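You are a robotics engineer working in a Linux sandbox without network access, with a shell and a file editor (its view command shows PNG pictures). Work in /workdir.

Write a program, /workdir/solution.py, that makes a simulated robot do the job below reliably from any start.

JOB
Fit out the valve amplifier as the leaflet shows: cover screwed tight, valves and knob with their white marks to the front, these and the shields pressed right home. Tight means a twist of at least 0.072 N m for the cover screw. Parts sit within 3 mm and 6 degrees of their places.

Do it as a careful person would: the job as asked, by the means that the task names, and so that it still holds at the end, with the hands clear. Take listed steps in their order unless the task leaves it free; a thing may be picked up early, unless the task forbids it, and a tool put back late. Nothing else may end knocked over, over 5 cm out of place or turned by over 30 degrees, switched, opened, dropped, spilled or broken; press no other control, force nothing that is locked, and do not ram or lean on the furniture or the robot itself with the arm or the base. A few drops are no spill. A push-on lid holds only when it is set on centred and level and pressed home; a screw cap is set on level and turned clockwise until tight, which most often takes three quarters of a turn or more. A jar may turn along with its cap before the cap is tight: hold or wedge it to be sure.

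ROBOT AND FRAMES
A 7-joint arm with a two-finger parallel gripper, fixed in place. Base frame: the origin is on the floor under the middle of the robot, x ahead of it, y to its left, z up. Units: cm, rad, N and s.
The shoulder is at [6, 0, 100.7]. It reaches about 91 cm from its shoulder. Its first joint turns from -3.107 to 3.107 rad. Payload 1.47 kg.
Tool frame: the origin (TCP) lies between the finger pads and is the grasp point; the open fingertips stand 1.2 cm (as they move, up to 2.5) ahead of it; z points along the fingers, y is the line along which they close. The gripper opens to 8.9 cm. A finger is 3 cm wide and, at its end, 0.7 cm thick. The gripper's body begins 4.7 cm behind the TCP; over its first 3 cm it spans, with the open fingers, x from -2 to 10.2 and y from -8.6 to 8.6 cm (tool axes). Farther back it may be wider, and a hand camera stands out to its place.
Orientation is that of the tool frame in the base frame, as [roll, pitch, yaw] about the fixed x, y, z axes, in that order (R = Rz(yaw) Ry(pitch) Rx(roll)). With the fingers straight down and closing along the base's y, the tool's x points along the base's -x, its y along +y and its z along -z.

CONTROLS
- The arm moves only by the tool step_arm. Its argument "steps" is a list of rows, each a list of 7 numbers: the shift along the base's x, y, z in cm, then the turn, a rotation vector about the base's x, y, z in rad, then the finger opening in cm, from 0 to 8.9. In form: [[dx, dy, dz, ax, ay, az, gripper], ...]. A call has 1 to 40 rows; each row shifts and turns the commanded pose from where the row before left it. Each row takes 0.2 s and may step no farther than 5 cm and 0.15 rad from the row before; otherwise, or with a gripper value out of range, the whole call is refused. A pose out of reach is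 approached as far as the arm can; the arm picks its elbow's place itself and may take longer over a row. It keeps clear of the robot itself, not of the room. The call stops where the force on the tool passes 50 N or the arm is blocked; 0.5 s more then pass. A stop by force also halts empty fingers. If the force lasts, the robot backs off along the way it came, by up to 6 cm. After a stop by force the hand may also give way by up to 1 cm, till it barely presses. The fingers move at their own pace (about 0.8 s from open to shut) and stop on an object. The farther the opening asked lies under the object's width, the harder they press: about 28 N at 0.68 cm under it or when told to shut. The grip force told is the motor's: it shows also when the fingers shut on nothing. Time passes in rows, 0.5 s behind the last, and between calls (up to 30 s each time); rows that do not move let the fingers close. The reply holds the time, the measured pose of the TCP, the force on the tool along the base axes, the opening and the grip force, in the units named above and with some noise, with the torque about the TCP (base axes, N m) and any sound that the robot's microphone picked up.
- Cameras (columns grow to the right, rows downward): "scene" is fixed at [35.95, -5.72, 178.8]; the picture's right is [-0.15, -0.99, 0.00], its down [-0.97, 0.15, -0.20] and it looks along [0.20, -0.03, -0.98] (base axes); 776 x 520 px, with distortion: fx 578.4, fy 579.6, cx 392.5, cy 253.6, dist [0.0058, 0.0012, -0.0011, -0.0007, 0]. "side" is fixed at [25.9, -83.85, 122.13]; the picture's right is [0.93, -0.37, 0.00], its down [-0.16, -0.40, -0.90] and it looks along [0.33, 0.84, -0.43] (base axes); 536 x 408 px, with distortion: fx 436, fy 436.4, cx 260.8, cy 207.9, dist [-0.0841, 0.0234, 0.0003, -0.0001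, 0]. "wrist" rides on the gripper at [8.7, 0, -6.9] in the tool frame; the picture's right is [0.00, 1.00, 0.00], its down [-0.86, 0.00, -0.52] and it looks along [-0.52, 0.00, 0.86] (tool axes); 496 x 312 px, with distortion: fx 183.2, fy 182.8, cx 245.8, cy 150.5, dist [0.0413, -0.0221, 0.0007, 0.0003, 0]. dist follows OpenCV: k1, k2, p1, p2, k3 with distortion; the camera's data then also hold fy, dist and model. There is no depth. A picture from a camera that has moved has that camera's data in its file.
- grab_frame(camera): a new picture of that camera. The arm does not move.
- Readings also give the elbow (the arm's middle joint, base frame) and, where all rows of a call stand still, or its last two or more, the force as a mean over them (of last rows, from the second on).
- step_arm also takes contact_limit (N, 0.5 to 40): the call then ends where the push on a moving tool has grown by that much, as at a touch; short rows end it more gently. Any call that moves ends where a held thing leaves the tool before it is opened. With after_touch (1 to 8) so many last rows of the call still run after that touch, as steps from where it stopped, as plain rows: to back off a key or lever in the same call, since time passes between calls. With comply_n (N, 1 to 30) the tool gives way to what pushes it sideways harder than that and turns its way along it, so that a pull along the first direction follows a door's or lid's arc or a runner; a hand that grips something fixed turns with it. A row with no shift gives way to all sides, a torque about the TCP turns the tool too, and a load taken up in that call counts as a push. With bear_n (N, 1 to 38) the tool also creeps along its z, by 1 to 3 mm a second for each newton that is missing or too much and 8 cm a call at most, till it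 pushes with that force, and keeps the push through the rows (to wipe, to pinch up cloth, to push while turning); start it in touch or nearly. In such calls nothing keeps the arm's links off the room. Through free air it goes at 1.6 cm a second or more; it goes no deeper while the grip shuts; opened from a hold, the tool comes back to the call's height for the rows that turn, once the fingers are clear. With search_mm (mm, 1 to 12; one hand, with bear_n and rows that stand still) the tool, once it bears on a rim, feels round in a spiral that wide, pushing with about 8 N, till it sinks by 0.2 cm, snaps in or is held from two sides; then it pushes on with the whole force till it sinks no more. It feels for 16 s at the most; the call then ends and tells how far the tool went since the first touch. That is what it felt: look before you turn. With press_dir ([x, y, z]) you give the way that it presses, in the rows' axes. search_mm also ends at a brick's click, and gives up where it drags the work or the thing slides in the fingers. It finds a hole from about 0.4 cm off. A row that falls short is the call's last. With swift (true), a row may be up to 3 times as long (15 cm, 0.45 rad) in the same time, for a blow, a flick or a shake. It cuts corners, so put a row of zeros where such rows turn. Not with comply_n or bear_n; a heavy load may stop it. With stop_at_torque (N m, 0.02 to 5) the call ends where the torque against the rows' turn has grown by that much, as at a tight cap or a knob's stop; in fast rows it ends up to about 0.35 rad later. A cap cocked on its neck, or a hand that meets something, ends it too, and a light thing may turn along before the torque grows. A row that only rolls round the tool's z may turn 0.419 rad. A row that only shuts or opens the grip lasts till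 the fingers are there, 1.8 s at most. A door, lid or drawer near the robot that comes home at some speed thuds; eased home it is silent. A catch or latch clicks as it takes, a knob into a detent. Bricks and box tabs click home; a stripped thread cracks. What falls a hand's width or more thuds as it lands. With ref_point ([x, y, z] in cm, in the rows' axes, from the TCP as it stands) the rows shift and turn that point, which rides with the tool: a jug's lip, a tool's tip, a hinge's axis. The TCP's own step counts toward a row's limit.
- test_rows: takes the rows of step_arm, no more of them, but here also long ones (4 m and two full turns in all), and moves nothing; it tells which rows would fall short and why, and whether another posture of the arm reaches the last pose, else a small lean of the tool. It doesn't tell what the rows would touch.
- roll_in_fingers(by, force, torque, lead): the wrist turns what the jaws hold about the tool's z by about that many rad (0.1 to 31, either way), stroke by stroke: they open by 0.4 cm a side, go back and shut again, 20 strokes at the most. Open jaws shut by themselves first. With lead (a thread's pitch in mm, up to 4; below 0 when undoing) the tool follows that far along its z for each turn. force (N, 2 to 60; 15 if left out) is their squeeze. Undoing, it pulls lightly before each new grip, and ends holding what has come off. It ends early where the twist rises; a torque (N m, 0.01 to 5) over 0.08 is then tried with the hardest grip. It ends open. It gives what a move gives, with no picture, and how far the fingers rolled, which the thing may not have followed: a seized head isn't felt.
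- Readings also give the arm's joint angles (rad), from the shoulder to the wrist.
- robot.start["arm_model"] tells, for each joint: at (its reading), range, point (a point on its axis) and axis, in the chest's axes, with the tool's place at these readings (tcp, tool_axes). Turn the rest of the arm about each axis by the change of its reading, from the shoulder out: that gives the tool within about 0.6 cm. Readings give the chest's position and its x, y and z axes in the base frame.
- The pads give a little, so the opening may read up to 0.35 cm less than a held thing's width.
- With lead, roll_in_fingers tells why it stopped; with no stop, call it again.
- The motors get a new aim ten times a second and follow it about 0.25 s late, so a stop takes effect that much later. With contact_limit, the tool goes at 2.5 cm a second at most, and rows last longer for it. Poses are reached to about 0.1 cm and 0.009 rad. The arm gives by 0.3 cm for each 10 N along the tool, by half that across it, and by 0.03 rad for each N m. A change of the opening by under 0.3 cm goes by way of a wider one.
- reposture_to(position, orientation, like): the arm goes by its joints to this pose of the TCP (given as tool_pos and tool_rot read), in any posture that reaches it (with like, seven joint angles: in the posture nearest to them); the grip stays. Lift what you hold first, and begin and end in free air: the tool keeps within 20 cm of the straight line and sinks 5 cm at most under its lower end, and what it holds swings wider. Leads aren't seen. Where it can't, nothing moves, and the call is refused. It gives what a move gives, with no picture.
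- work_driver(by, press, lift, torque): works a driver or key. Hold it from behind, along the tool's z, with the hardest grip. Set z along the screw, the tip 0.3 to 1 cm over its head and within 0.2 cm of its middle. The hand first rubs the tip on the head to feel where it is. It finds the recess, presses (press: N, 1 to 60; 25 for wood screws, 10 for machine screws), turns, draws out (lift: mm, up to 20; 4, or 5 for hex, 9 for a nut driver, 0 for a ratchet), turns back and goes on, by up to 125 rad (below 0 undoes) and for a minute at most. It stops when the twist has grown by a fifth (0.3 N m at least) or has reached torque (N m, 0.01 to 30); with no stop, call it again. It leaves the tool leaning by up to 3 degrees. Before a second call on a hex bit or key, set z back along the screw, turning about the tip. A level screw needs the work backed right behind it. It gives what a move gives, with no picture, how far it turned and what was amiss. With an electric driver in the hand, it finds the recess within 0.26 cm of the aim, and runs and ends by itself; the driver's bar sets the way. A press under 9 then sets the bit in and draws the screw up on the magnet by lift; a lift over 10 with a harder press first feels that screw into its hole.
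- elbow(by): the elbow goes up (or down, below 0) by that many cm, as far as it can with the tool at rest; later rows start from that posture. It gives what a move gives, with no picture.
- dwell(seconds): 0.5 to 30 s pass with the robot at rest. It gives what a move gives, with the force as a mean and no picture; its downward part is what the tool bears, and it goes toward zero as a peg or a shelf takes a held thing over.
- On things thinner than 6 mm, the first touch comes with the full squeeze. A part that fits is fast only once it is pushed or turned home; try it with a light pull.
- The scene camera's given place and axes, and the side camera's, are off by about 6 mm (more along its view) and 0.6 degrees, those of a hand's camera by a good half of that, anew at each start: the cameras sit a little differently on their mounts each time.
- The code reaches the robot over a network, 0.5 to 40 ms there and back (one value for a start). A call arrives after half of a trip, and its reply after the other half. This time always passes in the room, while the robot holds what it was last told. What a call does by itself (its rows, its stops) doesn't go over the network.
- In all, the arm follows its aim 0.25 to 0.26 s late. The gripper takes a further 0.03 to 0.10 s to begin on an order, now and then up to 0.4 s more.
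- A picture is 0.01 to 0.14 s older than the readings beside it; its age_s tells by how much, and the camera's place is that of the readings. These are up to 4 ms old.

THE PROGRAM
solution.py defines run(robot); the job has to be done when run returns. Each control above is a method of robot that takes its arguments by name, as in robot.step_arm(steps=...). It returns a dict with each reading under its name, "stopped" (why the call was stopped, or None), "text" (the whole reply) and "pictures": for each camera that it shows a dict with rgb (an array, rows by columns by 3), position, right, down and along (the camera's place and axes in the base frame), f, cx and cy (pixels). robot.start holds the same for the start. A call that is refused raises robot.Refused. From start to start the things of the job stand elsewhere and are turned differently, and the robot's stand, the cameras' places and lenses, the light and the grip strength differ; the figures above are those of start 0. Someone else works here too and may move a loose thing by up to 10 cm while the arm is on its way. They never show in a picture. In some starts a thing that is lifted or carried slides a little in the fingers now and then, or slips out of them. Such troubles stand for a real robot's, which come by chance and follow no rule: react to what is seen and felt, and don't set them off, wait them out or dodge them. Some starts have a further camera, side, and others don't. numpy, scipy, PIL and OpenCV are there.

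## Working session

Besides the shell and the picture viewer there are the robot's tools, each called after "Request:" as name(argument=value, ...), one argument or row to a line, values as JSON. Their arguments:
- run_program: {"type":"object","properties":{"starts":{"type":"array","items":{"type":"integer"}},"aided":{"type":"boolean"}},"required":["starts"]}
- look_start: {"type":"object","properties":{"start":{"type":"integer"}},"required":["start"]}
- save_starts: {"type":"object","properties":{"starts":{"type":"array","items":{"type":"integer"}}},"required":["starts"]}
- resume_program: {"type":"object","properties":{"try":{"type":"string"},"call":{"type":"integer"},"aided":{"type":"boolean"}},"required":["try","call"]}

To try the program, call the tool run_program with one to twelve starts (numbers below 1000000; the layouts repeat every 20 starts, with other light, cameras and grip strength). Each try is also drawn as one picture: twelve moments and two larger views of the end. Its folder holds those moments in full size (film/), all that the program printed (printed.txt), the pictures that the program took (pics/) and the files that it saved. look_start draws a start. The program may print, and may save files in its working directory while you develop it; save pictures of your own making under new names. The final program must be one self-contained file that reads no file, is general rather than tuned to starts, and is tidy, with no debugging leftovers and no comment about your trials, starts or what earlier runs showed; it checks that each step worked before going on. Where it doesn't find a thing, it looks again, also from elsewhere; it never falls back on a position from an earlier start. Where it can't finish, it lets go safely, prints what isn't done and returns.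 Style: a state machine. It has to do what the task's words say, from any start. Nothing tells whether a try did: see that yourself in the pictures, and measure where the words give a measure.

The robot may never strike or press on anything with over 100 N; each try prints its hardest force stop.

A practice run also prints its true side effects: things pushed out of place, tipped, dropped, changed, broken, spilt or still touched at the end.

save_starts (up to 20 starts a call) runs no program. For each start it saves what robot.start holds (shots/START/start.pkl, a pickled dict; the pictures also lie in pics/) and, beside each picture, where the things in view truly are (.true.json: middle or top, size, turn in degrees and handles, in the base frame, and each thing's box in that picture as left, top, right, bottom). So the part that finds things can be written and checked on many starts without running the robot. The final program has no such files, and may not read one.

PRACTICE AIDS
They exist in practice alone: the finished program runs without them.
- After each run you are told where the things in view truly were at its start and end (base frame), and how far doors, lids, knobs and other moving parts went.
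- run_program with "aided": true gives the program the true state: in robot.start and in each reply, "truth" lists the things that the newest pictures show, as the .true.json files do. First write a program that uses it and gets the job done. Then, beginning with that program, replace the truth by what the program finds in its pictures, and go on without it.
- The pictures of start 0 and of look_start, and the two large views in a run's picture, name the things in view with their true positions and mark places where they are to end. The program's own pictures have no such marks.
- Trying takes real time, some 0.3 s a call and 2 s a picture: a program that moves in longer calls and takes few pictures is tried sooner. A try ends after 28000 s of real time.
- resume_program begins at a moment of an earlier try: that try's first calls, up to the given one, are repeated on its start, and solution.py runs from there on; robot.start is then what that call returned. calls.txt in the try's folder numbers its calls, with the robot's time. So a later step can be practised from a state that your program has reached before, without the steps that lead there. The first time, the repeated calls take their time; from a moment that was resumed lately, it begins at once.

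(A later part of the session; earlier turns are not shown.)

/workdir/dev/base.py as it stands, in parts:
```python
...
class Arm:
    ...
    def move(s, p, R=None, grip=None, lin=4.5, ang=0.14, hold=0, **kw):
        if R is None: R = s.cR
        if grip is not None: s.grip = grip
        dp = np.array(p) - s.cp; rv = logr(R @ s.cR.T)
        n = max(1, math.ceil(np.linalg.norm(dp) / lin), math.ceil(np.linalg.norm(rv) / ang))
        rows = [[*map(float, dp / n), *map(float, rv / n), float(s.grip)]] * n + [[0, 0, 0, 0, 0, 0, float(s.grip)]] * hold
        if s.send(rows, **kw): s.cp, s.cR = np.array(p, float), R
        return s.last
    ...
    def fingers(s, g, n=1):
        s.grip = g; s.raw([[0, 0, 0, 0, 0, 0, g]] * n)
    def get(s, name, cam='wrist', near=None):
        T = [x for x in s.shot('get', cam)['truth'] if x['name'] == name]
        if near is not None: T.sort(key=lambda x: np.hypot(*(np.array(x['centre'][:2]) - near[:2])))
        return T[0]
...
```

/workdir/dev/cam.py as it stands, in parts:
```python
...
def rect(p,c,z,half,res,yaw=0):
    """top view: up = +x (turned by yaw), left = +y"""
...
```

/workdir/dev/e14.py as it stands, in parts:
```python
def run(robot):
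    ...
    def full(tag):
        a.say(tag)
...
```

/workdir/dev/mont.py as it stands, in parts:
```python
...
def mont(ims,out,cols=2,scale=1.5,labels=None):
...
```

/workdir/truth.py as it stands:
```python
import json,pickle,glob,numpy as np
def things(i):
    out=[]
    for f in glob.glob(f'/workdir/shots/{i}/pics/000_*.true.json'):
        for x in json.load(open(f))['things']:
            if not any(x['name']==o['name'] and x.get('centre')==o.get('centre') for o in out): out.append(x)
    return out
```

View /workdir/v/a.png

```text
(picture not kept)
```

```bash
mkdir -p /workdir/src; cd /workdir; cat > src/a_head.py <<'E'
"""Fit out the valve amplifier: cover, two screws, knob, rectifier, driver valves, shields, power valves.

Units are cm, rad and N, in the robot's base frame. A hand pose is (x, y, z, yaw, tilt): the hand's camera
stands out toward yaw, and a positive tilt swings the fingers toward the camera's side. The chassis frame
has u toward its back and v toward its left; its front is -u.
"""
import itertools
import math
from dataclasses import dataclass, replace

import cv2
import numpy as np
from scipy.optimize import least_squares
from scipy.spatial.transform import Rotation

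# ---------------------------------------------------------------------------------------------------- the kit

BENCH_Z = 73.0          # nominal height of the bench; the chassis fit measures it
DECK = 5.8              # top of the chassis over the bench
POST = 5.0              # top of the cover's posts over the deck
RACK_TOP = 2.6
BLOCK_TOP = 2.4
PIN = 1.5               # length of a valve's pins
SCREW_PITCH_MM = 0.8
SCREW_TWIST = 0.1       # N m asked of the fingers, well over the 0.072 that counts as tight
DOWN = np.array([0.0, 0.0, -1.0])
UP = -DOWN


@dataclass(frozen=True)
class Kind:
    """Shape of a thing: an upright box with rounded corners, which is a cylinder when half is (0, 0)."""
    half: tuple
    radius: float
    height: float
    grip_at: float = 0.0    # height of the TCP over the thing's foot while it is held

    @property
    def width(self):
        return 2 * (self.half[1] + self.radius)


KINDS = {
    'chassis': Kind((10.0, 15.0), 0.0, DECK),
    'rack': Kind((10.5, 6.0), 0.0, RACK_TOP),
    'block': Kind((3.6, 1.8), 0.0, BLOCK_TOP),
    'tall tool': Kind((0.0, 0.0), 3.6, 23.0),
    'tool stand': Kind((0.0, 0.0), 7.0, 7.2),
    'cover': Kind((5.0, 2.8), 0.0, 5.2, 4.2),
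    'screw': Kind((0.0, 0.0), 0.45, 2.0, 4.0),
    'knob': Kind((0.0, 0.0), 1.4, 1.8, 2.85),
    'rectifier': Kind((0.0, 0.0), 1.8, 10.9, 8.2),
    'driver': Kind((0.0, 0.0), 1.5, 9.0, 6.6),
    'shield': Kind((0.0, 0.0), 2.1, 8.1, 7.0),
    'power': Kind((0.0, 0.0), 2.3, 12.7, 9.2),
}
VALVES = ('rectifier', 'driver', 'power')
RACK_HOLES = (('rectifier', 4.0, -3.6), ('driver', -4.0, -3.6), ('driver', -8.0, 3.6),
              ('power', 0.0, 3.6), ('power', 8.0, 3.6))
BLOCK_HOLES = (-1.8, 1.8)
# What stands on the bare chassis: u, v, half sizes, radius, height over the deck.
FIXTURES = ((6.6, 11.8, 3.0, 3.0, 0.0, 5.2), (6.6, -11.8, 3.0, 3.0, 0.0, 5.2), (6.6, 0.0, 2.4, 4.5, 0.0, POST),
            (-6.0, 6.8, 0.0, 0.0, 1.9, 1.3), (-6.0, -6.8, 0.0, 0.0, 1.9, 1.3), (-6.6, 0.0, 0.0, 0.0, 0.3, 1.5))


@dataclass(frozen=True)
class Place:
    """Where a part belongs. Heights are those of the part's foot over the deck."""
    name: str
    kind: str
    u: float
    v: float
    home: float             # when it is fitted
    meet: float             # where it first meets its counterpart
    clear: float            # where it passes over all that stands at the place

    @property
    def turn(self):
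        """Yaw of the fitted part in the chassis frame; None where any will do."""
        return {'cover': math.pi / 2, 'screw': None, 'shield': None}.get(self.kind, math.pi)


PLACES = (
    Place('cover', 'cover', 6.6, 0.0, 0.0, 0.0, POST),
    Place('right screw', 'screw', 6.6, -3.9, 4.1, 5.2, 5.2),
    Place('left screw', 'screw', 6.6, 3.9, 4.1, 5.2, 5.2),
    Place('knob', 'knob', -6.6, 0.0, 0.2, 1.5, 1.5),
    Place('rectifier', 'rectifier', -0.2, 0.0, -PIN, 0.0, 0.0),
    Place('right driver valve', 'driver', -6.0, -6.8, -PIN, 0.0, 1.3),
    Place('left driver valve', 'driver', -6.0, 6.8, -PIN, 0.0, 1.3),
    Place('right shield', 'shield', -6.0, -6.8, 0.0, 1.3, 7.6),
    Place('left shield', 'shield', -6.0, 6.8, 0.0, 1.3, 7.6),
    Place('right power valve', 'power', -0.4, -11.8, -PIN, 0.0, 0.0),
    Place('left power valve', 'power', -0.4, 11.8, -PIN, 0.0, 0.0),
)


@dataclass(eq=False)
class Thing:
    """A thing on the bench. The yaw of a knob or a valve is the direction of its white mark."""
    kind: str
    foot: np.ndarray
    yaw: float = 0.0
    score: float = 0.0

    def point(self, u, v, w=0.0):
        return self.foot + rot_z(self.yaw) @ [u, v, w]

    def prism(self):
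        shape = KINDS[self.kind]
        return (*self.foot[:2], self.yaw, *shape.half, shape.radius, self.foot[2] + shape.height)


class Trouble(Exception):
    """A step did not work; the state machine decides what follows."""


# --------------------------------------------------------------------------------------------------- geometry

def wrap(angle):
    return (angle + math.pi) % (2 * math.pi) - math.pi


def unit(v):
    return v / np.maximum(np.linalg.norm(v, axis=-1, keepdims=True), 1e-9)


def rot_z(angle):
    c, s = math.cos(angle), math.sin(angle)
    return np.array([[c, -s, 0.0], [s, c, 0.0], [0.0, 0.0, 1.0]])


def tool_axes(yaw, tilt):
    """Rotation matrices of the tool for one or many yaws and tilts."""
    yaw, tilt = np.broadcast_arrays(np.asarray(yaw, float), np.asarray(tilt, float))
    cy, sy, ct, st = np.cos(yaw), np.sin(yaw), np.cos(tilt), np.sin(tilt)
    return np.stack([np.stack([cy * ct, sy, cy * st], -1), np.stack([sy * ct, -cy, sy * st], -1),
                     np.stack([st, 0 * st, -ct], -1)], -2)


def shifted(pose, shift):
    return np.r_[pose[:3] + shift, pose[3:]]


@dataclass
class Hold:
    """How a part sits in the fingers."""
    kind: str
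    foot: np.ndarray        # the part's foot in the tool frame
    lean: float             # the tool's tilt at which the part is upright
    spin: float             # the part's yaw less the tool's

    @classmethod
    def planned(cls, kind, lean, spin):
        """The hold that keeps the fingertips' lower corner off whatever the part stands on."""
        shape, inward = KINDS[kind], tool_axes(0.0, lean).T
        if kind in ('screw', 'knob'):
            aside = -math.copysign(0.7, lean) if kind == 'screw' and lean else 0.0
            rise = 1.5 if kind == 'screw' else 0.35 + 1.5 * abs(math.tan(lean))
            return cls(kind, np.array([aside, 0.0, 2.5]) + inward @ DOWN * rise, lean, spin)
        return cls(kind, inward @ DOWN * shape.grip_at, lean, spin)

    def pose(self, foot, yaw):
        """The hand pose that has the part upright, with this foot and yaw."""
        turn = yaw - self.spin
        return np.r_[foot - tool_axes(turn, self.lean) @ self.foot, turn, self.lean]

    def axes(self):
        """The part's axes in the tool frame."""
        return tool_axes(0.0, self.lean).T @ rot_z(self.spin)

    def spheres(self):
        shape = KINDS[self.kind]
        if self.kind == 'cover':
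            own = [(x, y, 1.4, 1.8) for x in (-3.7, -1.2, 1.2, 3.7) for y in (-1.5, 1.5)]
        else:
            r = min(shape.radius, 1.2)
            own = [(0.0, 0.0, r, r)] + [(0.0, 0.0, z, shape.radius) for z in np.arange(3.0, shape.height - 1, 2.0)]
        own = np.array(own)
        return np.c_[own[:, :3] @ self.axes().T + self.foot, own[:, 3]]
E
cat > src/b_plan.py <<'E'


# --------------------------------------------------------------------------------------------------- planning

CAMERA_IN_TOOL = np.array([8.673, -0.008, -6.957])
MAX_ROLL = 2.8          # the last joint stays this far inside its range


def tip_length(opening):
    """How far the fingertips stand ahead of the TCP."""
    return float(np.interp(opening, [0.0, 3.0, 4.2, 5.6, 7.2, 8.9], [2.5, 2.5, 2.4, 2.2, 1.85, 1.25]))


def hand_spheres(opening):
    """Spheres (x, y, z, radius) in the tool frame that fill out the hand."""
    half, tip = opening / 2, tip_length(opening)
    spheres = [(0, 0, -11.5, 4.6), (0, 0, -17, 4.8), (0, 0, -23, 5.2),
               (9.2, 0, -8, 3.0), (6, 0, -10.5, 1.6), (-5, 0, -10.5, 3.0)]
    for side in (-1, 1):
        spheres += [(x, side * (half + out), tip - back, r) for x in (-1.0, 1.0)
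                    for out, back, r in ((0.35, 0.5, 0.5), (0.45, 1.5, 0.65), (0.6, 2.7, 0.8))]
        spheres += [(0, side * (half + 1.2), tip - 4.3, 1.6), (0, side * (half + 2.65), tip - 6.1, 1.8),
                    (0, side * (half / 2 + 3.1), -7.0, 1.8), (0, side * 2.0, -6.8, 2.2)]
    return np.array(spheres, float)


def prism_gaps(points, prisms):
    """Level distance from points to the outlines of upright prisms, one column for each prism."""
    dx, dy = points[..., 0, None] - prisms[:, 0], points[..., 1, None] - prisms[:, 1]
    c, s = np.cos(prisms[:, 2]), np.sin(prisms[:, 2])
    u, v = np.abs(c * dx + s * dy) - prisms[:, 3], np.abs(c * dy - s * dx) - prisms[:, 4]
    return np.hypot(np.maximum(u, 0), np.maximum(v, 0)) + np.minimum(np.maximum(u, v), 0) - prisms[:, 5]


class Kinematics:
    """The arm with its elbow straight up, solved for many poses at once."""

    def __init__(self, start):
        model, chest = start['arm_model'], np.array(start['chest axes']).T
        points = np.array(model['point']) @ chest.T + start['chest position']
        tcp = chest @ model['tcp'] + start['chest position']
        self.shoulder, elbow, wrist = points[1], points[3], points[5]
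        self.upper, self.fore = np.linalg.norm(elbow - self.shoulder), np.linalg.norm(wrist - elbow)
        self.fore_skew = math.acos(unit(wrist - elbow) @ unit(chest @ model['axis'][4]))
        self.upper_skew = math.acos(unit(elbow - self.shoulder) @ unit(chest @ model['axis'][2]))
        local = Rotation.from_euler('xyz', start['tool_rot']).inv().apply(wrist - tcp)
        self.hand, self.offset = -local[2], math.hypot(*local[:2])
        self.roll_zero = model['at'][6] + math.atan2(local[1], local[0])

    def polar(self, pose):
        """Azimuth, radius, height, yaw from the azimuth, tilt."""
        x, y = pose[:2] - self.shoulder[:2]
        azimuth = math.atan2(y, x)
        return np.array([azimuth, math.hypot(x, y), pose[2], wrap(pose[3] - azimuth), pose[4]])

    def from_polar(self, polar):
        azimuth, radius, z, yaw, tilt = np.moveaxis(polar, -1, 0)
        return np.stack([self.shoulder[0] + radius * np.cos(azimuth), self.shoulder[1] + radius * np.sin(azimuth),
                         z, yaw + azimuth, tilt], -1)

    def solve(self, poses):
        """Joint angles, the wrist's place and the reach that is left, for each pose."""
        axes = tool_axes(poses[:, 3], poses[:, 4])
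        along = axes[:, :, 2]
        hub = poses[:, :3] - self.hand * along
        forward = unit((hub - self.shoulder) * [1, 1, 0])
        for _ in range(10):
            out = unit(forward - along * np.sum(forward * along, 1, keepdims=True))
            wrist = hub - self.offset * out
            x, y, z = (wrist - self.shoulder).T
            span = np.sqrt(x * x + y * y + z * z)
            reached = np.minimum(span, self.upper + self.fore - 1e-3)
            rise, base = np.arcsin(z / span), np.arctan2(y, x)
            at_wrist = np.arccos(np.clip((self.fore ** 2 + reached ** 2 - self.upper ** 2) / (2 * self.fore * reached), -1, 1))
            slope = rise - at_wrist - self.fore_skew
            forward = np.stack([np.cos(base) * np.cos(slope), np.sin(base) * np.cos(slope), np.sin(slope)], 1)
        at_shoulder = np.arcsin(np.clip(np.sin(at_wrist) * self.fore / self.upper, -1, 1))
        left = np.stack([-np.sin(base), np.cos(base), 0 * base], 1)
        hinge = unit(np.cross(forward, along))
        joints = np.stack([
            base, math.pi / 2 - rise - at_shoulder - self.upper_skew, 0 * base,
            at_shoulder + at_wrist + self.upper_skew + self.fore_skew,
            np.arctan2(np.sum(np.cross(left, hinge) * forward, 1), np.sum(left * hinge, 1)),
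            np.arccos(np.clip(np.sum(forward * along, 1), -1, 1)),
            wrap(self.roll_zero - np.arctan2(-np.sum(out * axes[:, :, 1], 1), -np.sum(out * axes[:, :, 0], 1)))], 1)
        return joints, wrist, self.upper + self.fore - span

    @staticmethod
    def strain(joints, spare):
        """0 for an easy posture, 1 at the edge of what the arm follows well."""
        return np.maximum.reduce([(3.0 - spare) / 2.5, (0.65 - joints[:, 5]) / 0.3, (joints[:, 3] - 2.6) / 0.3,
                                  (np.abs(joints[:, 6]) - MAX_ROLL + 0.3) / 0.3, (np.abs(joints[:, 4]) - 1.2) / 0.5,
                                  0 * spare])


class Planner:
    """Chooses holds and paths that the arm can follow and that keep the hand off the known things."""

    def __init__(self, kinematics, world):
        self.kin, self.world = kinematics, world

    def judge(self, poses, spheres, prisms):
        """Strain, clearance from known things and clearance from unknown ground, for each pose."""
        joints, wrist, spare = self.kin.solve(poses)
        centres = poses[:, None, :3] + np.einsum('nij,kj->nki', tool_axes(poses[:, 3], poses[:, 4]), spheres[:, :3])
        centres, radii = np.concatenate([centres, wrist[:, None]], 1), np.r_[spheres[:, 3], 7.0]
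        aside, above = prism_gaps(centres, prisms), centres[..., 2, None] - prisms[:, 6]
        gaps = np.hypot(np.maximum(aside, 0), np.maximum(above, 0)) + np.minimum(np.maximum(aside, above), 0)
        large = radii > 1.7
        unknown = self.world.unknown_gaps(centres[:, large], self.kin.shoulder) - radii[large]
        return self.kin.strain(joints, spare), (gaps.min(2) - radii).min(1), unknown.min(1), joints[:, 6]

    def cost(self, poses, spheres, prisms, least=0.15):
        """Cost of each of several short runs of poses; infinite where the hand cannot go."""
        strain, gap, unknown, _ = (a.reshape(poses.shape[:2]) for a in self.judge(poses.reshape(-1, 5), spheres, prisms))
        strain, gap, unknown = strain.max(1), gap.min(1), unknown.min(1)
        cost = 2 * strain ** 2 + 3 * np.maximum(1.3 - gap, 0) ** 2 + 0.4 * np.maximum(0.5 - unknown, 0)
        return np.where((strain > 1) | (gap < least), np.inf, cost)

    def opening_for(self, kind):
        return KINDS[kind].width + (1.8 if kind == 'cover' else 1.4)

    def hover(self, grasp, thing):
        """The pose from which the hand looks at a thing and goes in to it."""
        top = max(thing.foot[2] + KINDS[thing.kind].height + 5.0, self.world.bench + 11.5)
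        return shifted(grasp, -tool_axes(*grasp[3:])[:, 2] * (top - grasp[2]) / math.cos(grasp[4]))

    def choose_hold(self, thing, place, avoid=()):
        """The cheapest hold that serves both where the thing stands and at its place, with the yaw it ends at."""
        target, options, picks, sets = self.world.site(place), [], [], []
        spins = (0.0, math.pi) if thing.kind == 'cover' else np.radians(np.arange(-180, 180, 10))
        for spin, lean in itertools.product(spins, np.radians([0, 7, -7, 13, -13, 19, -19, 25, -25, 32, -32])):
            hold = Hold.planned(thing.kind, lean, spin)
            grasp = hold.pose(thing.foot, thing.yaw)
            if any(abs(wrap(grasp[3] - yaw)) < 0.4 for yaw in avoid):
                continue
            hover = self.hover(grasp, thing)
            options.append(hold)
            picks.append([grasp, (2 * grasp + hover) / 3, hover, shifted(grasp, UP * self.world.pull_out(thing))])
        spheres = hand_spheres(self.opening_for(thing.kind))
        cost = self.cost(np.array(picks), spheres, self.world.prisms(without=thing))
        cost += [0.006 * math.degrees(hold.lean) ** 2 + self.sight_cost(hold) for hold in options]
        best = (math.inf, None, None)
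        for index in np.argsort(cost)[:120]:
            if cost[index] < best[0]:
                yaw, extra = self.choose_yaw(options[index], place, target)
                best = min(best, (cost[index] + extra, options[index], yaw), key=lambda option: option[0])
        return best

    @staticmethod
    def sight_cost(hold):
        """The hand's camera should see a valve's stripe, and the knob's line is best seen from its side."""
        off = abs(wrap(hold.spin))
        if hold.kind in VALVES:
            return 4 * max(off - 0.6, 0) ** 2
        return 0.1 * off if hold.kind == 'knob' else 0.0

    def choose_yaw(self, hold, place, target):
        """The part's yaw at its place, where that is free, and the cost of setting it there."""
        if place.turn is None:
            yaws = hold.spin + np.radians(np.arange(-180, 180, 15))
        else:
            yaws = self.world.chassis.yaw + place.turn + np.array([0.0, math.pi] if place.kind == 'cover' else [0.0])
        heights = (place.home - 0.3, place.meet, place.clear + 2.0)
        poses = np.array([[hold.pose(target + UP * height, yaw) for height in heights] for yaw in yaws])
        cost = self.cost(poses, hand_spheres(self.opening_for(hold.kind)), self.world.prisms(around=place))
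        cost += 0.05 * np.abs([self.kin.polar(run[0])[3] for run in poses])
        return float(yaws[np.argmin(cost)]), float(cost.min())

    def between(self, corners):
        """Poses along the legs that join polar corners, one for each row of a move."""
        poses = []
        for a, b in zip(corners, corners[1:]):
            d = b - a
            length = math.sqrt((d[0] * max(a[1], b[1])) ** 2 + d[1] ** 2 + d[2] ** 2)
            count = math.ceil(max(length / 3.2, math.hypot(d[3] + d[0], d[4]) / 0.125) - 1e-6)
            poses += [a + d * k / count for k in range(1, count + 1)]
        return self.kin.from_polar(np.array(poses or [corners[-1]]))

    def route(self, start, roll, goal, spheres):
        """The shortest of a family of up, across and down paths that keeps well clear."""
        a, b = self.kin.polar(start), self.kin.polar(goal)
        a[3] -= 2 * math.pi * round((a[3] + roll) / (2 * math.pi))
        prisms = self.world.prisms()
        end_strain, end_gap, _, _ = self.judge(np.array([start, goal]), spheres, prisms)
        families = [[a, b]]
        for rise, radius, early in itertools.product((0, 3, 6, 10, 14, 19), (99, 68, 62, 54, 45), (0.0, 0.5, 1.0)):
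            if (radius < 99 and radius >= max(a[1], b[1])) or (early and radius == 99):
                continue
            height, sides = max(a[2], b[2]) + rise, []
            for end in (a, b):
                straight = np.r_[end[:2], end[2] + early * (height - end[2]), end[3:]]
                drawn_in = end[1] > radius
                sides.append([end, straight, np.r_[end[0], min(end[1], radius), height, end[3], end[4] * (not drawn_in)]])
            families.append(sides[0] + sides[1][::-1])
        best = (math.inf, None)
        for path in sorted(map(self.between, families), key=len):
            if 0.03 * len(path) >= best[0]:
                break
            strain, gap, unknown, rolls = self.judge(path, spheres, prisms)
            near = [np.linalg.norm(path[:, :3] - end[:3], axis=1) for end in (start, goal)]
            wanted = np.minimum.reduce([np.full(len(path), 3.0)] + [g + 0.25 * d for g, d in zip(end_gap, near)])
            leaving = np.arange(len(path)) < 4
            allowed = np.where(leaving, max(1.1, end_strain[0]), 1.1)
            jumps = np.abs(np.diff(rolls))[3:]
            if (strain > allowed).any() or (jumps > 0.6).any() or (gap < np.minimum(wanted - 0.3, 0.5)).any():
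                continue
            cost = 0.03 * len(path) + 1.5 * max((wanted - gap).max(), 0) + 0.3 * max(-unknown.min(), 0)
            best = min(best, (cost, path), key=lambda option: option[0])
        return best[1]


class World:
    """What is known of the bench."""

    def __init__(self):
        self.bench = BENCH_Z
        self.chassis = None
        self.loose = []         # parts that are still to be fitted, their holders and the tall tools
        self.fitted = {}        # the fitted part of each place
        self.visited = []       # outlines of parts that were taken away: free ground

    def site(self, place):
        return self.chassis.point(place.u, place.v, DECK)

    def of_kind(self, *kinds):
        return [thing for thing in self.loose if thing.kind in kinds]

    def pull_out(self, thing):
        """How far a part must rise straight up to be free of what it stands in."""
        return {'screw': 1.6, 'cover': 1.0, 'knob': 1.0, 'shield': 1.0}.get(thing.kind, PIN + 1.0)

    def prisms(self, without=None, around=None):
        """Outlines (x, y, yaw, half sizes, radius, top) of the obstacles, less those that the hand works at."""
        rows = [thing.prism() for thing in self.loose if thing is not without
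                and not (without and (without.kind, thing.kind) == ('screw', 'block'))]
        if self.chassis is not None:
            own = [(*self.chassis.point(u, v)[:2], self.chassis.yaw, a, b, r, self.bench + DECK + h)
                   for u, v, a, b, r, h in FIXTURES] + [thing.prism() for thing in self.fitted.values()]
            if around is None:
                own.append(self.chassis.prism())
            else:
                site = self.site(around)
                own = [row for row in own if prism_gaps(site, np.array([row]))[0] > 0]
            rows += own
        return np.array(rows + [(0.0, 0.0, 0.0, 0.0, 0.0, 500.0, self.bench - 1.5)])

    def unknown_gaps(self, points, shoulder):
        """Behind the work, ground that is not known is taken to rise like a leaning leaflet."""
        if self.chassis is None:
            return points[..., 2] - self.bench - 25.0
        known = [t.prism() for t in self.loose if t.kind in ('rack', 'block') or KINDS[t.kind].grip_at]
        away = prism_gaps(points, np.array(known + self.visited + [self.chassis.prism()])).min(-1) - 4.0
        behind = np.linalg.norm(points[..., :2] - shoulder[:2], axis=-1) - math.dist(self.chassis.foot[:2], shoulder[:2]) - 14.0
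        over = points[..., 2] - self.bench
        return np.maximum((over - 2.2 * np.minimum(away, behind)) / 2.42, over - 32.0)
E
cat > dev/tw.py <<'E'
# true world of a saved start, for offline tests
import pickle, sys
sys.path.insert(0,'/workdir')
from truth import things
NAMES={'amplifier chassis':'chassis','transformer cover':'cover','cover screw':'screw','volume knob':'knob','rectifier valve':'rectifier','driver valve':'driver','power valve':'power','valve shield':'shield','valve rack':'rack','cover screw block':'block'}
def to_thing(S,x):
    k=NAMES.get(x['name'])
    if k is None: return None
    yaw=S['math'].radians(x['yaw']+{'chassis':90,'knob':-90}.get(k,0))
    return S['Thing'](k,S['np'].array([*x['centre'][:2],x['centre'][2]-x['size'][2]/2]),S['wrap'](yaw))
def load(*parts):
    S={'__name__':'sol'}; import types; m=types.ModuleType('sol'); sys.modules['sol']=m; S=m.__dict__
    src=''.join(open(f'/workdir/src/{p}.py').read() for p in parts); open('/tmp/sol_cat.py','w').write(src); exec(compile(src,'/tmp/sol_cat.py','exec'),S); return S
def start(i): return pickle.load(open(f'/workdir/shots/{i}/start.pkl','rb'))
E
python3 - <<'E'
from truth import things
for i in range(20):
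    T=things(i); print(i,[(t['name'][:14],t['centre'][:2],t['yaw']) for t in T if any(k in t['name'] for k in ('electric','rack','cover screw')) and 'shaft' not in t['name']])
E
```

```text
0 [('cover screw', [62.6, -36.9], 164.0), ('cover screw', [61.6, -40.3], 164.0), ('electric cross', [62.7, 38.5], -90.0)]
1 [('cover screw', [55.7, -26.3], -175.0), ('cover screw', [56.1, -29.9], -175.0), ('valve rack', [46.4, 26.9], -92.0)]
2 [('cover screw', [74.9, -19.0], -180.0), ('cover screw', [74.9, -22.6], -180.0), ('electric cross', [83.5, -17.8], -86.0)]
3 [('cover screw', [62.2, -30.3], -143.0), ('cover screw', [64.4, -33.2], -143.0), ('electric cross', [73.3, -24.4], -102.0), ('cover screw bl', [63.3, -31.8], -53.0)]
4 [('cover screw', [70.2, -38.6], -171.0), ('cover screw', [70.8, -42.2], -171.0), ('electric cross', [79.5, -32.9], -73.0)]
5 [('cover screw', [64.7, -29.8], 171.0), ('cover screw', [64.1, -33.4], 171.0), ('electric cross', [62.7, 43.5], -90.0)]
6 [('cover screw', [58.2, -42.0], -163.0), ('cover screw', [59.2, -45.4], -163.0), ('electric cross', [52.7, 33.5], -90.0), ('valve rack', [51.9, 12.9], -91.0)]
7 [('cover screw', [73.7, -29.8], -176.0), ('cover screw', [73.9, -33.4], -176.0)]
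8 [('cover screw', [71.5, -34.3], 175.0), ('cover screw', [71.1, -37.9], 175.0), ('electric cross', [81.6, -23.5], -99.0), ('cover screw bl', [71.3, -36.1], -95.0)]
9 [('cover screw', [70.0, -39.8], -158.0)]
10 [('cover screw', [64.0, -40.8], 175.0), ('cover screw', [63.7, -44.4], 175.0)]
11 []
12 [('cover screw bl', [59.7, -41.8], -108.0), ('electric cross', [78.1, -37.8], -92.0)]
13 [('cover screw', [19.4, -57.1], 143.0), ('cover screw', [17.2, -60.0], 143.0), ('electric cross', [27.0, -64.2], -130.0)]
14 [('cover screw', [63.7, -37.9], -177.0), ('cover screw', [63.9, -41.5], -177.0), ('electric cross', [62.7, 38.5], -90.0)]
15 [('cover screw', [56.7, -34.4], 161.0), ('cover screw', [55.6, -37.8], 161.0), ('valve rack', [51.6, 23.2], -90.0), ('electric cross', [57.7, 43.5], -90.0)]
16 [('cover screw', [68.6, -28.2], -168.0), ('cover screw', [69.3, -31.7], -168.0)]
17 [('cover screw', [70.7, -34.9], -176.0), ('cover screw', [71.0, -38.5], -176.0)]
18 [('cover screw', [69.0, -29.0], 163.0), ('cover screw', [68.0, -32.5], 163.0), ('valve rack', [59.3, 26.1], -84.0), ('electric cross', [67.7, 48.5], -90.0)]
19 [('cover screw', [57.7, -27.5], -180.0), ('cover screw', [57.7, -31.1], -180.0), ('valve rack', [51.0, 27.3], -87.0), ('electric cross', [57.7, 48.5], -90.0)]
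```

Request:
save_starts(
  starts=[20,21,22,23,24,25,26,27,28,29,30,31,32,33,34,35,36,37,38,39],
)

```text
shots/20: start.pkl, pics/000_scene.true.json, pics/000_wrist.true.json, pics/000_side.true.json
shots/21: start.pkl, pics/000_scene.true.json, pics/000_wrist.true.json, pics/000_side.true.json
shots/22: start.pkl, pics/000_scene.true.json, pics/000_wrist.true.json, pics/000_side.true.json
shots/23: start.pkl, pics/000_scene.true.json, pics/000_wrist.true.json, pics/000_side.true.json
shots/24: start.pkl, pics/000_scene.true.json, pics/000_wrist.true.json, pics/000_side.true.json
shots/25: start.pkl, pics/000_scene.true.json, pics/000_wrist.true.json, pics/000_side.true.json
shots/26: start.pkl, pics/000_scene.true.json, pics/000_wrist.true.json, pics/000_side.true.json
shots/27: start.pkl, pics/000_scene.true.json, pics/000_wrist.true.json, pics/000_side.true.json
shots/28: start.pkl, pics/000_scene.true.json, pics/000_wrist.true.json, pics/000_side.true.json
shots/29: start.pkl, pics/000_scene.true.json, pics/000_wrist.true.json, pics/000_side.true.json
shots/30: start.pkl, pics/000_scene.true.json, pics/000_wrist.true.json, pics/000_side.true.json
shots/31: start.pkl, pics/000_scene.true.json, pics/000_wrist.true.json, pics/000_side.true.json
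shots/32: start.pkl, pics/000_scene.true.json, pics/000_wrist.true.json, pics/000_side.true.json
shots/33: start.pkl, pics/000_scene.true.json, pics/000_wrist.true.json, pics/000_side.true.json
shots/34: start.pkl, pics/000_scene.true.json, pics/000_wrist.true.json, pics/000_side.true.json
shots/35: start.pkl, pics/000_scene.true.json, pics/000_wrist.true.json, pics/000_side.true.json
shots/36: start.pkl, pics/000_scene.true.json, pics/000_wrist.true.json, pics/000_side.true.json
shots/37: start.pkl, pics/000_scene.true.json, pics/000_wrist.true.json, pics/000_side.true.json
shots/38: start.pkl, pics/000_scene.true.json, pics/000_wrist.true.json, pics/000_side.true.json
shots/39: start.pkl, pics/000_scene.true.json, pics/000_wrist.true.json, pics/000_side.true.json
```

Request:
save_starts(
  starts=[40,41,42,43,44,45,46,47,48,49,50,51,52,53,54,55,56,57,58,59],
)

```text
shots/40: start.pkl, pics/000_scene.true.json, pics/000_wrist.true.json, pics/000_side.true.json
shots/41: start.pkl, pics/000_scene.true.json, pics/000_wrist.true.json, pics/000_side.true.json
shots/42: start.pkl, pics/000_scene.true.json, pics/000_wrist.true.json, pics/000_side.true.json
shots/43: start.pkl, pics/000_scene.true.json, pics/000_wrist.true.json, pics/000_side.true.json
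shots/44: start.pkl, pics/000_scene.true.json, pics/000_wrist.true.json, pics/000_side.true.json
shots/45: start.pkl, pics/000_scene.true.json, pics/000_wrist.true.json, pics/000_side.true.json
shots/46: start.pkl, pics/000_scene.true.json, pics/000_wrist.true.json, pics/000_side.true.json
shots/47: start.pkl, pics/000_scene.true.json, pics/000_wrist.true.json, pics/000_side.true.json
shots/48: start.pkl, pics/000_scene.true.json, pics/000_wrist.true.json, pics/000_side.true.json
shots/49: start.pkl, pics/000_scene.true.json, pics/000_wrist.true.json, pics/000_side.true.json
shots/50: start.pkl, pics/000_scene.true.json, pics/000_wrist.true.json, pics/000_side.true.json
shots/51: start.pkl, pics/000_scene.true.json, pics/000_wrist.true.json, pics/000_side.true.json
shots/52: start.pkl, pics/000_scene.true.json, pics/000_wrist.true.json, pics/000_side.true.json
shots/53: start.pkl, pics/000_scene.true.json, pics/000_wrist.true.json, pics/000_side.true.json
shots/54: start.pkl, pics/000_scene.true.json, pics/000_wrist.true.json, pics/000_side.true.json
shots/55: start.pkl, pics/000_scene.true.json, pics/000_wrist.true.json, pics/000_side.true.json
shots/56: start.pkl, pics/000_scene.true.json, pics/000_wrist.true.json, pics/000_side.true.json
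shots/57: start.pkl, pics/000_scene.true.json, pics/000_wrist.true.json, pics/000_side.true.json
shots/58: start.pkl, pics/000_scene.true.json, pics/000_wrist.true.json, pics/000_side.true.json
shots/59: start.pkl, pics/000_scene.true.json, pics/000_wrist.true.json, pics/000_side.true.json
```

```bash
cd /workdir; python3 - <<'E'
import sys; sys.path.insert(0,'dev')
from cam import *; from mont import mont; import pickle, json
from truth import things
ims=[];lab=[]
for i in (0,2,20,25,37,42,50,57):
    st=pickle.load(open(f'shots/{i}/start.pkl','rb')); p=st['pictures']['scene']
    C=[t for t in things(i) if 'chassis' in t['name']][0]
    ims.append(rect(p,np.array(C['centre'])+[4,0,0],77,(20,46),0.125)); lab.append(i)
mont(ims,'v/a.png',2,1,lab)
E
```

```text
(no output)
```

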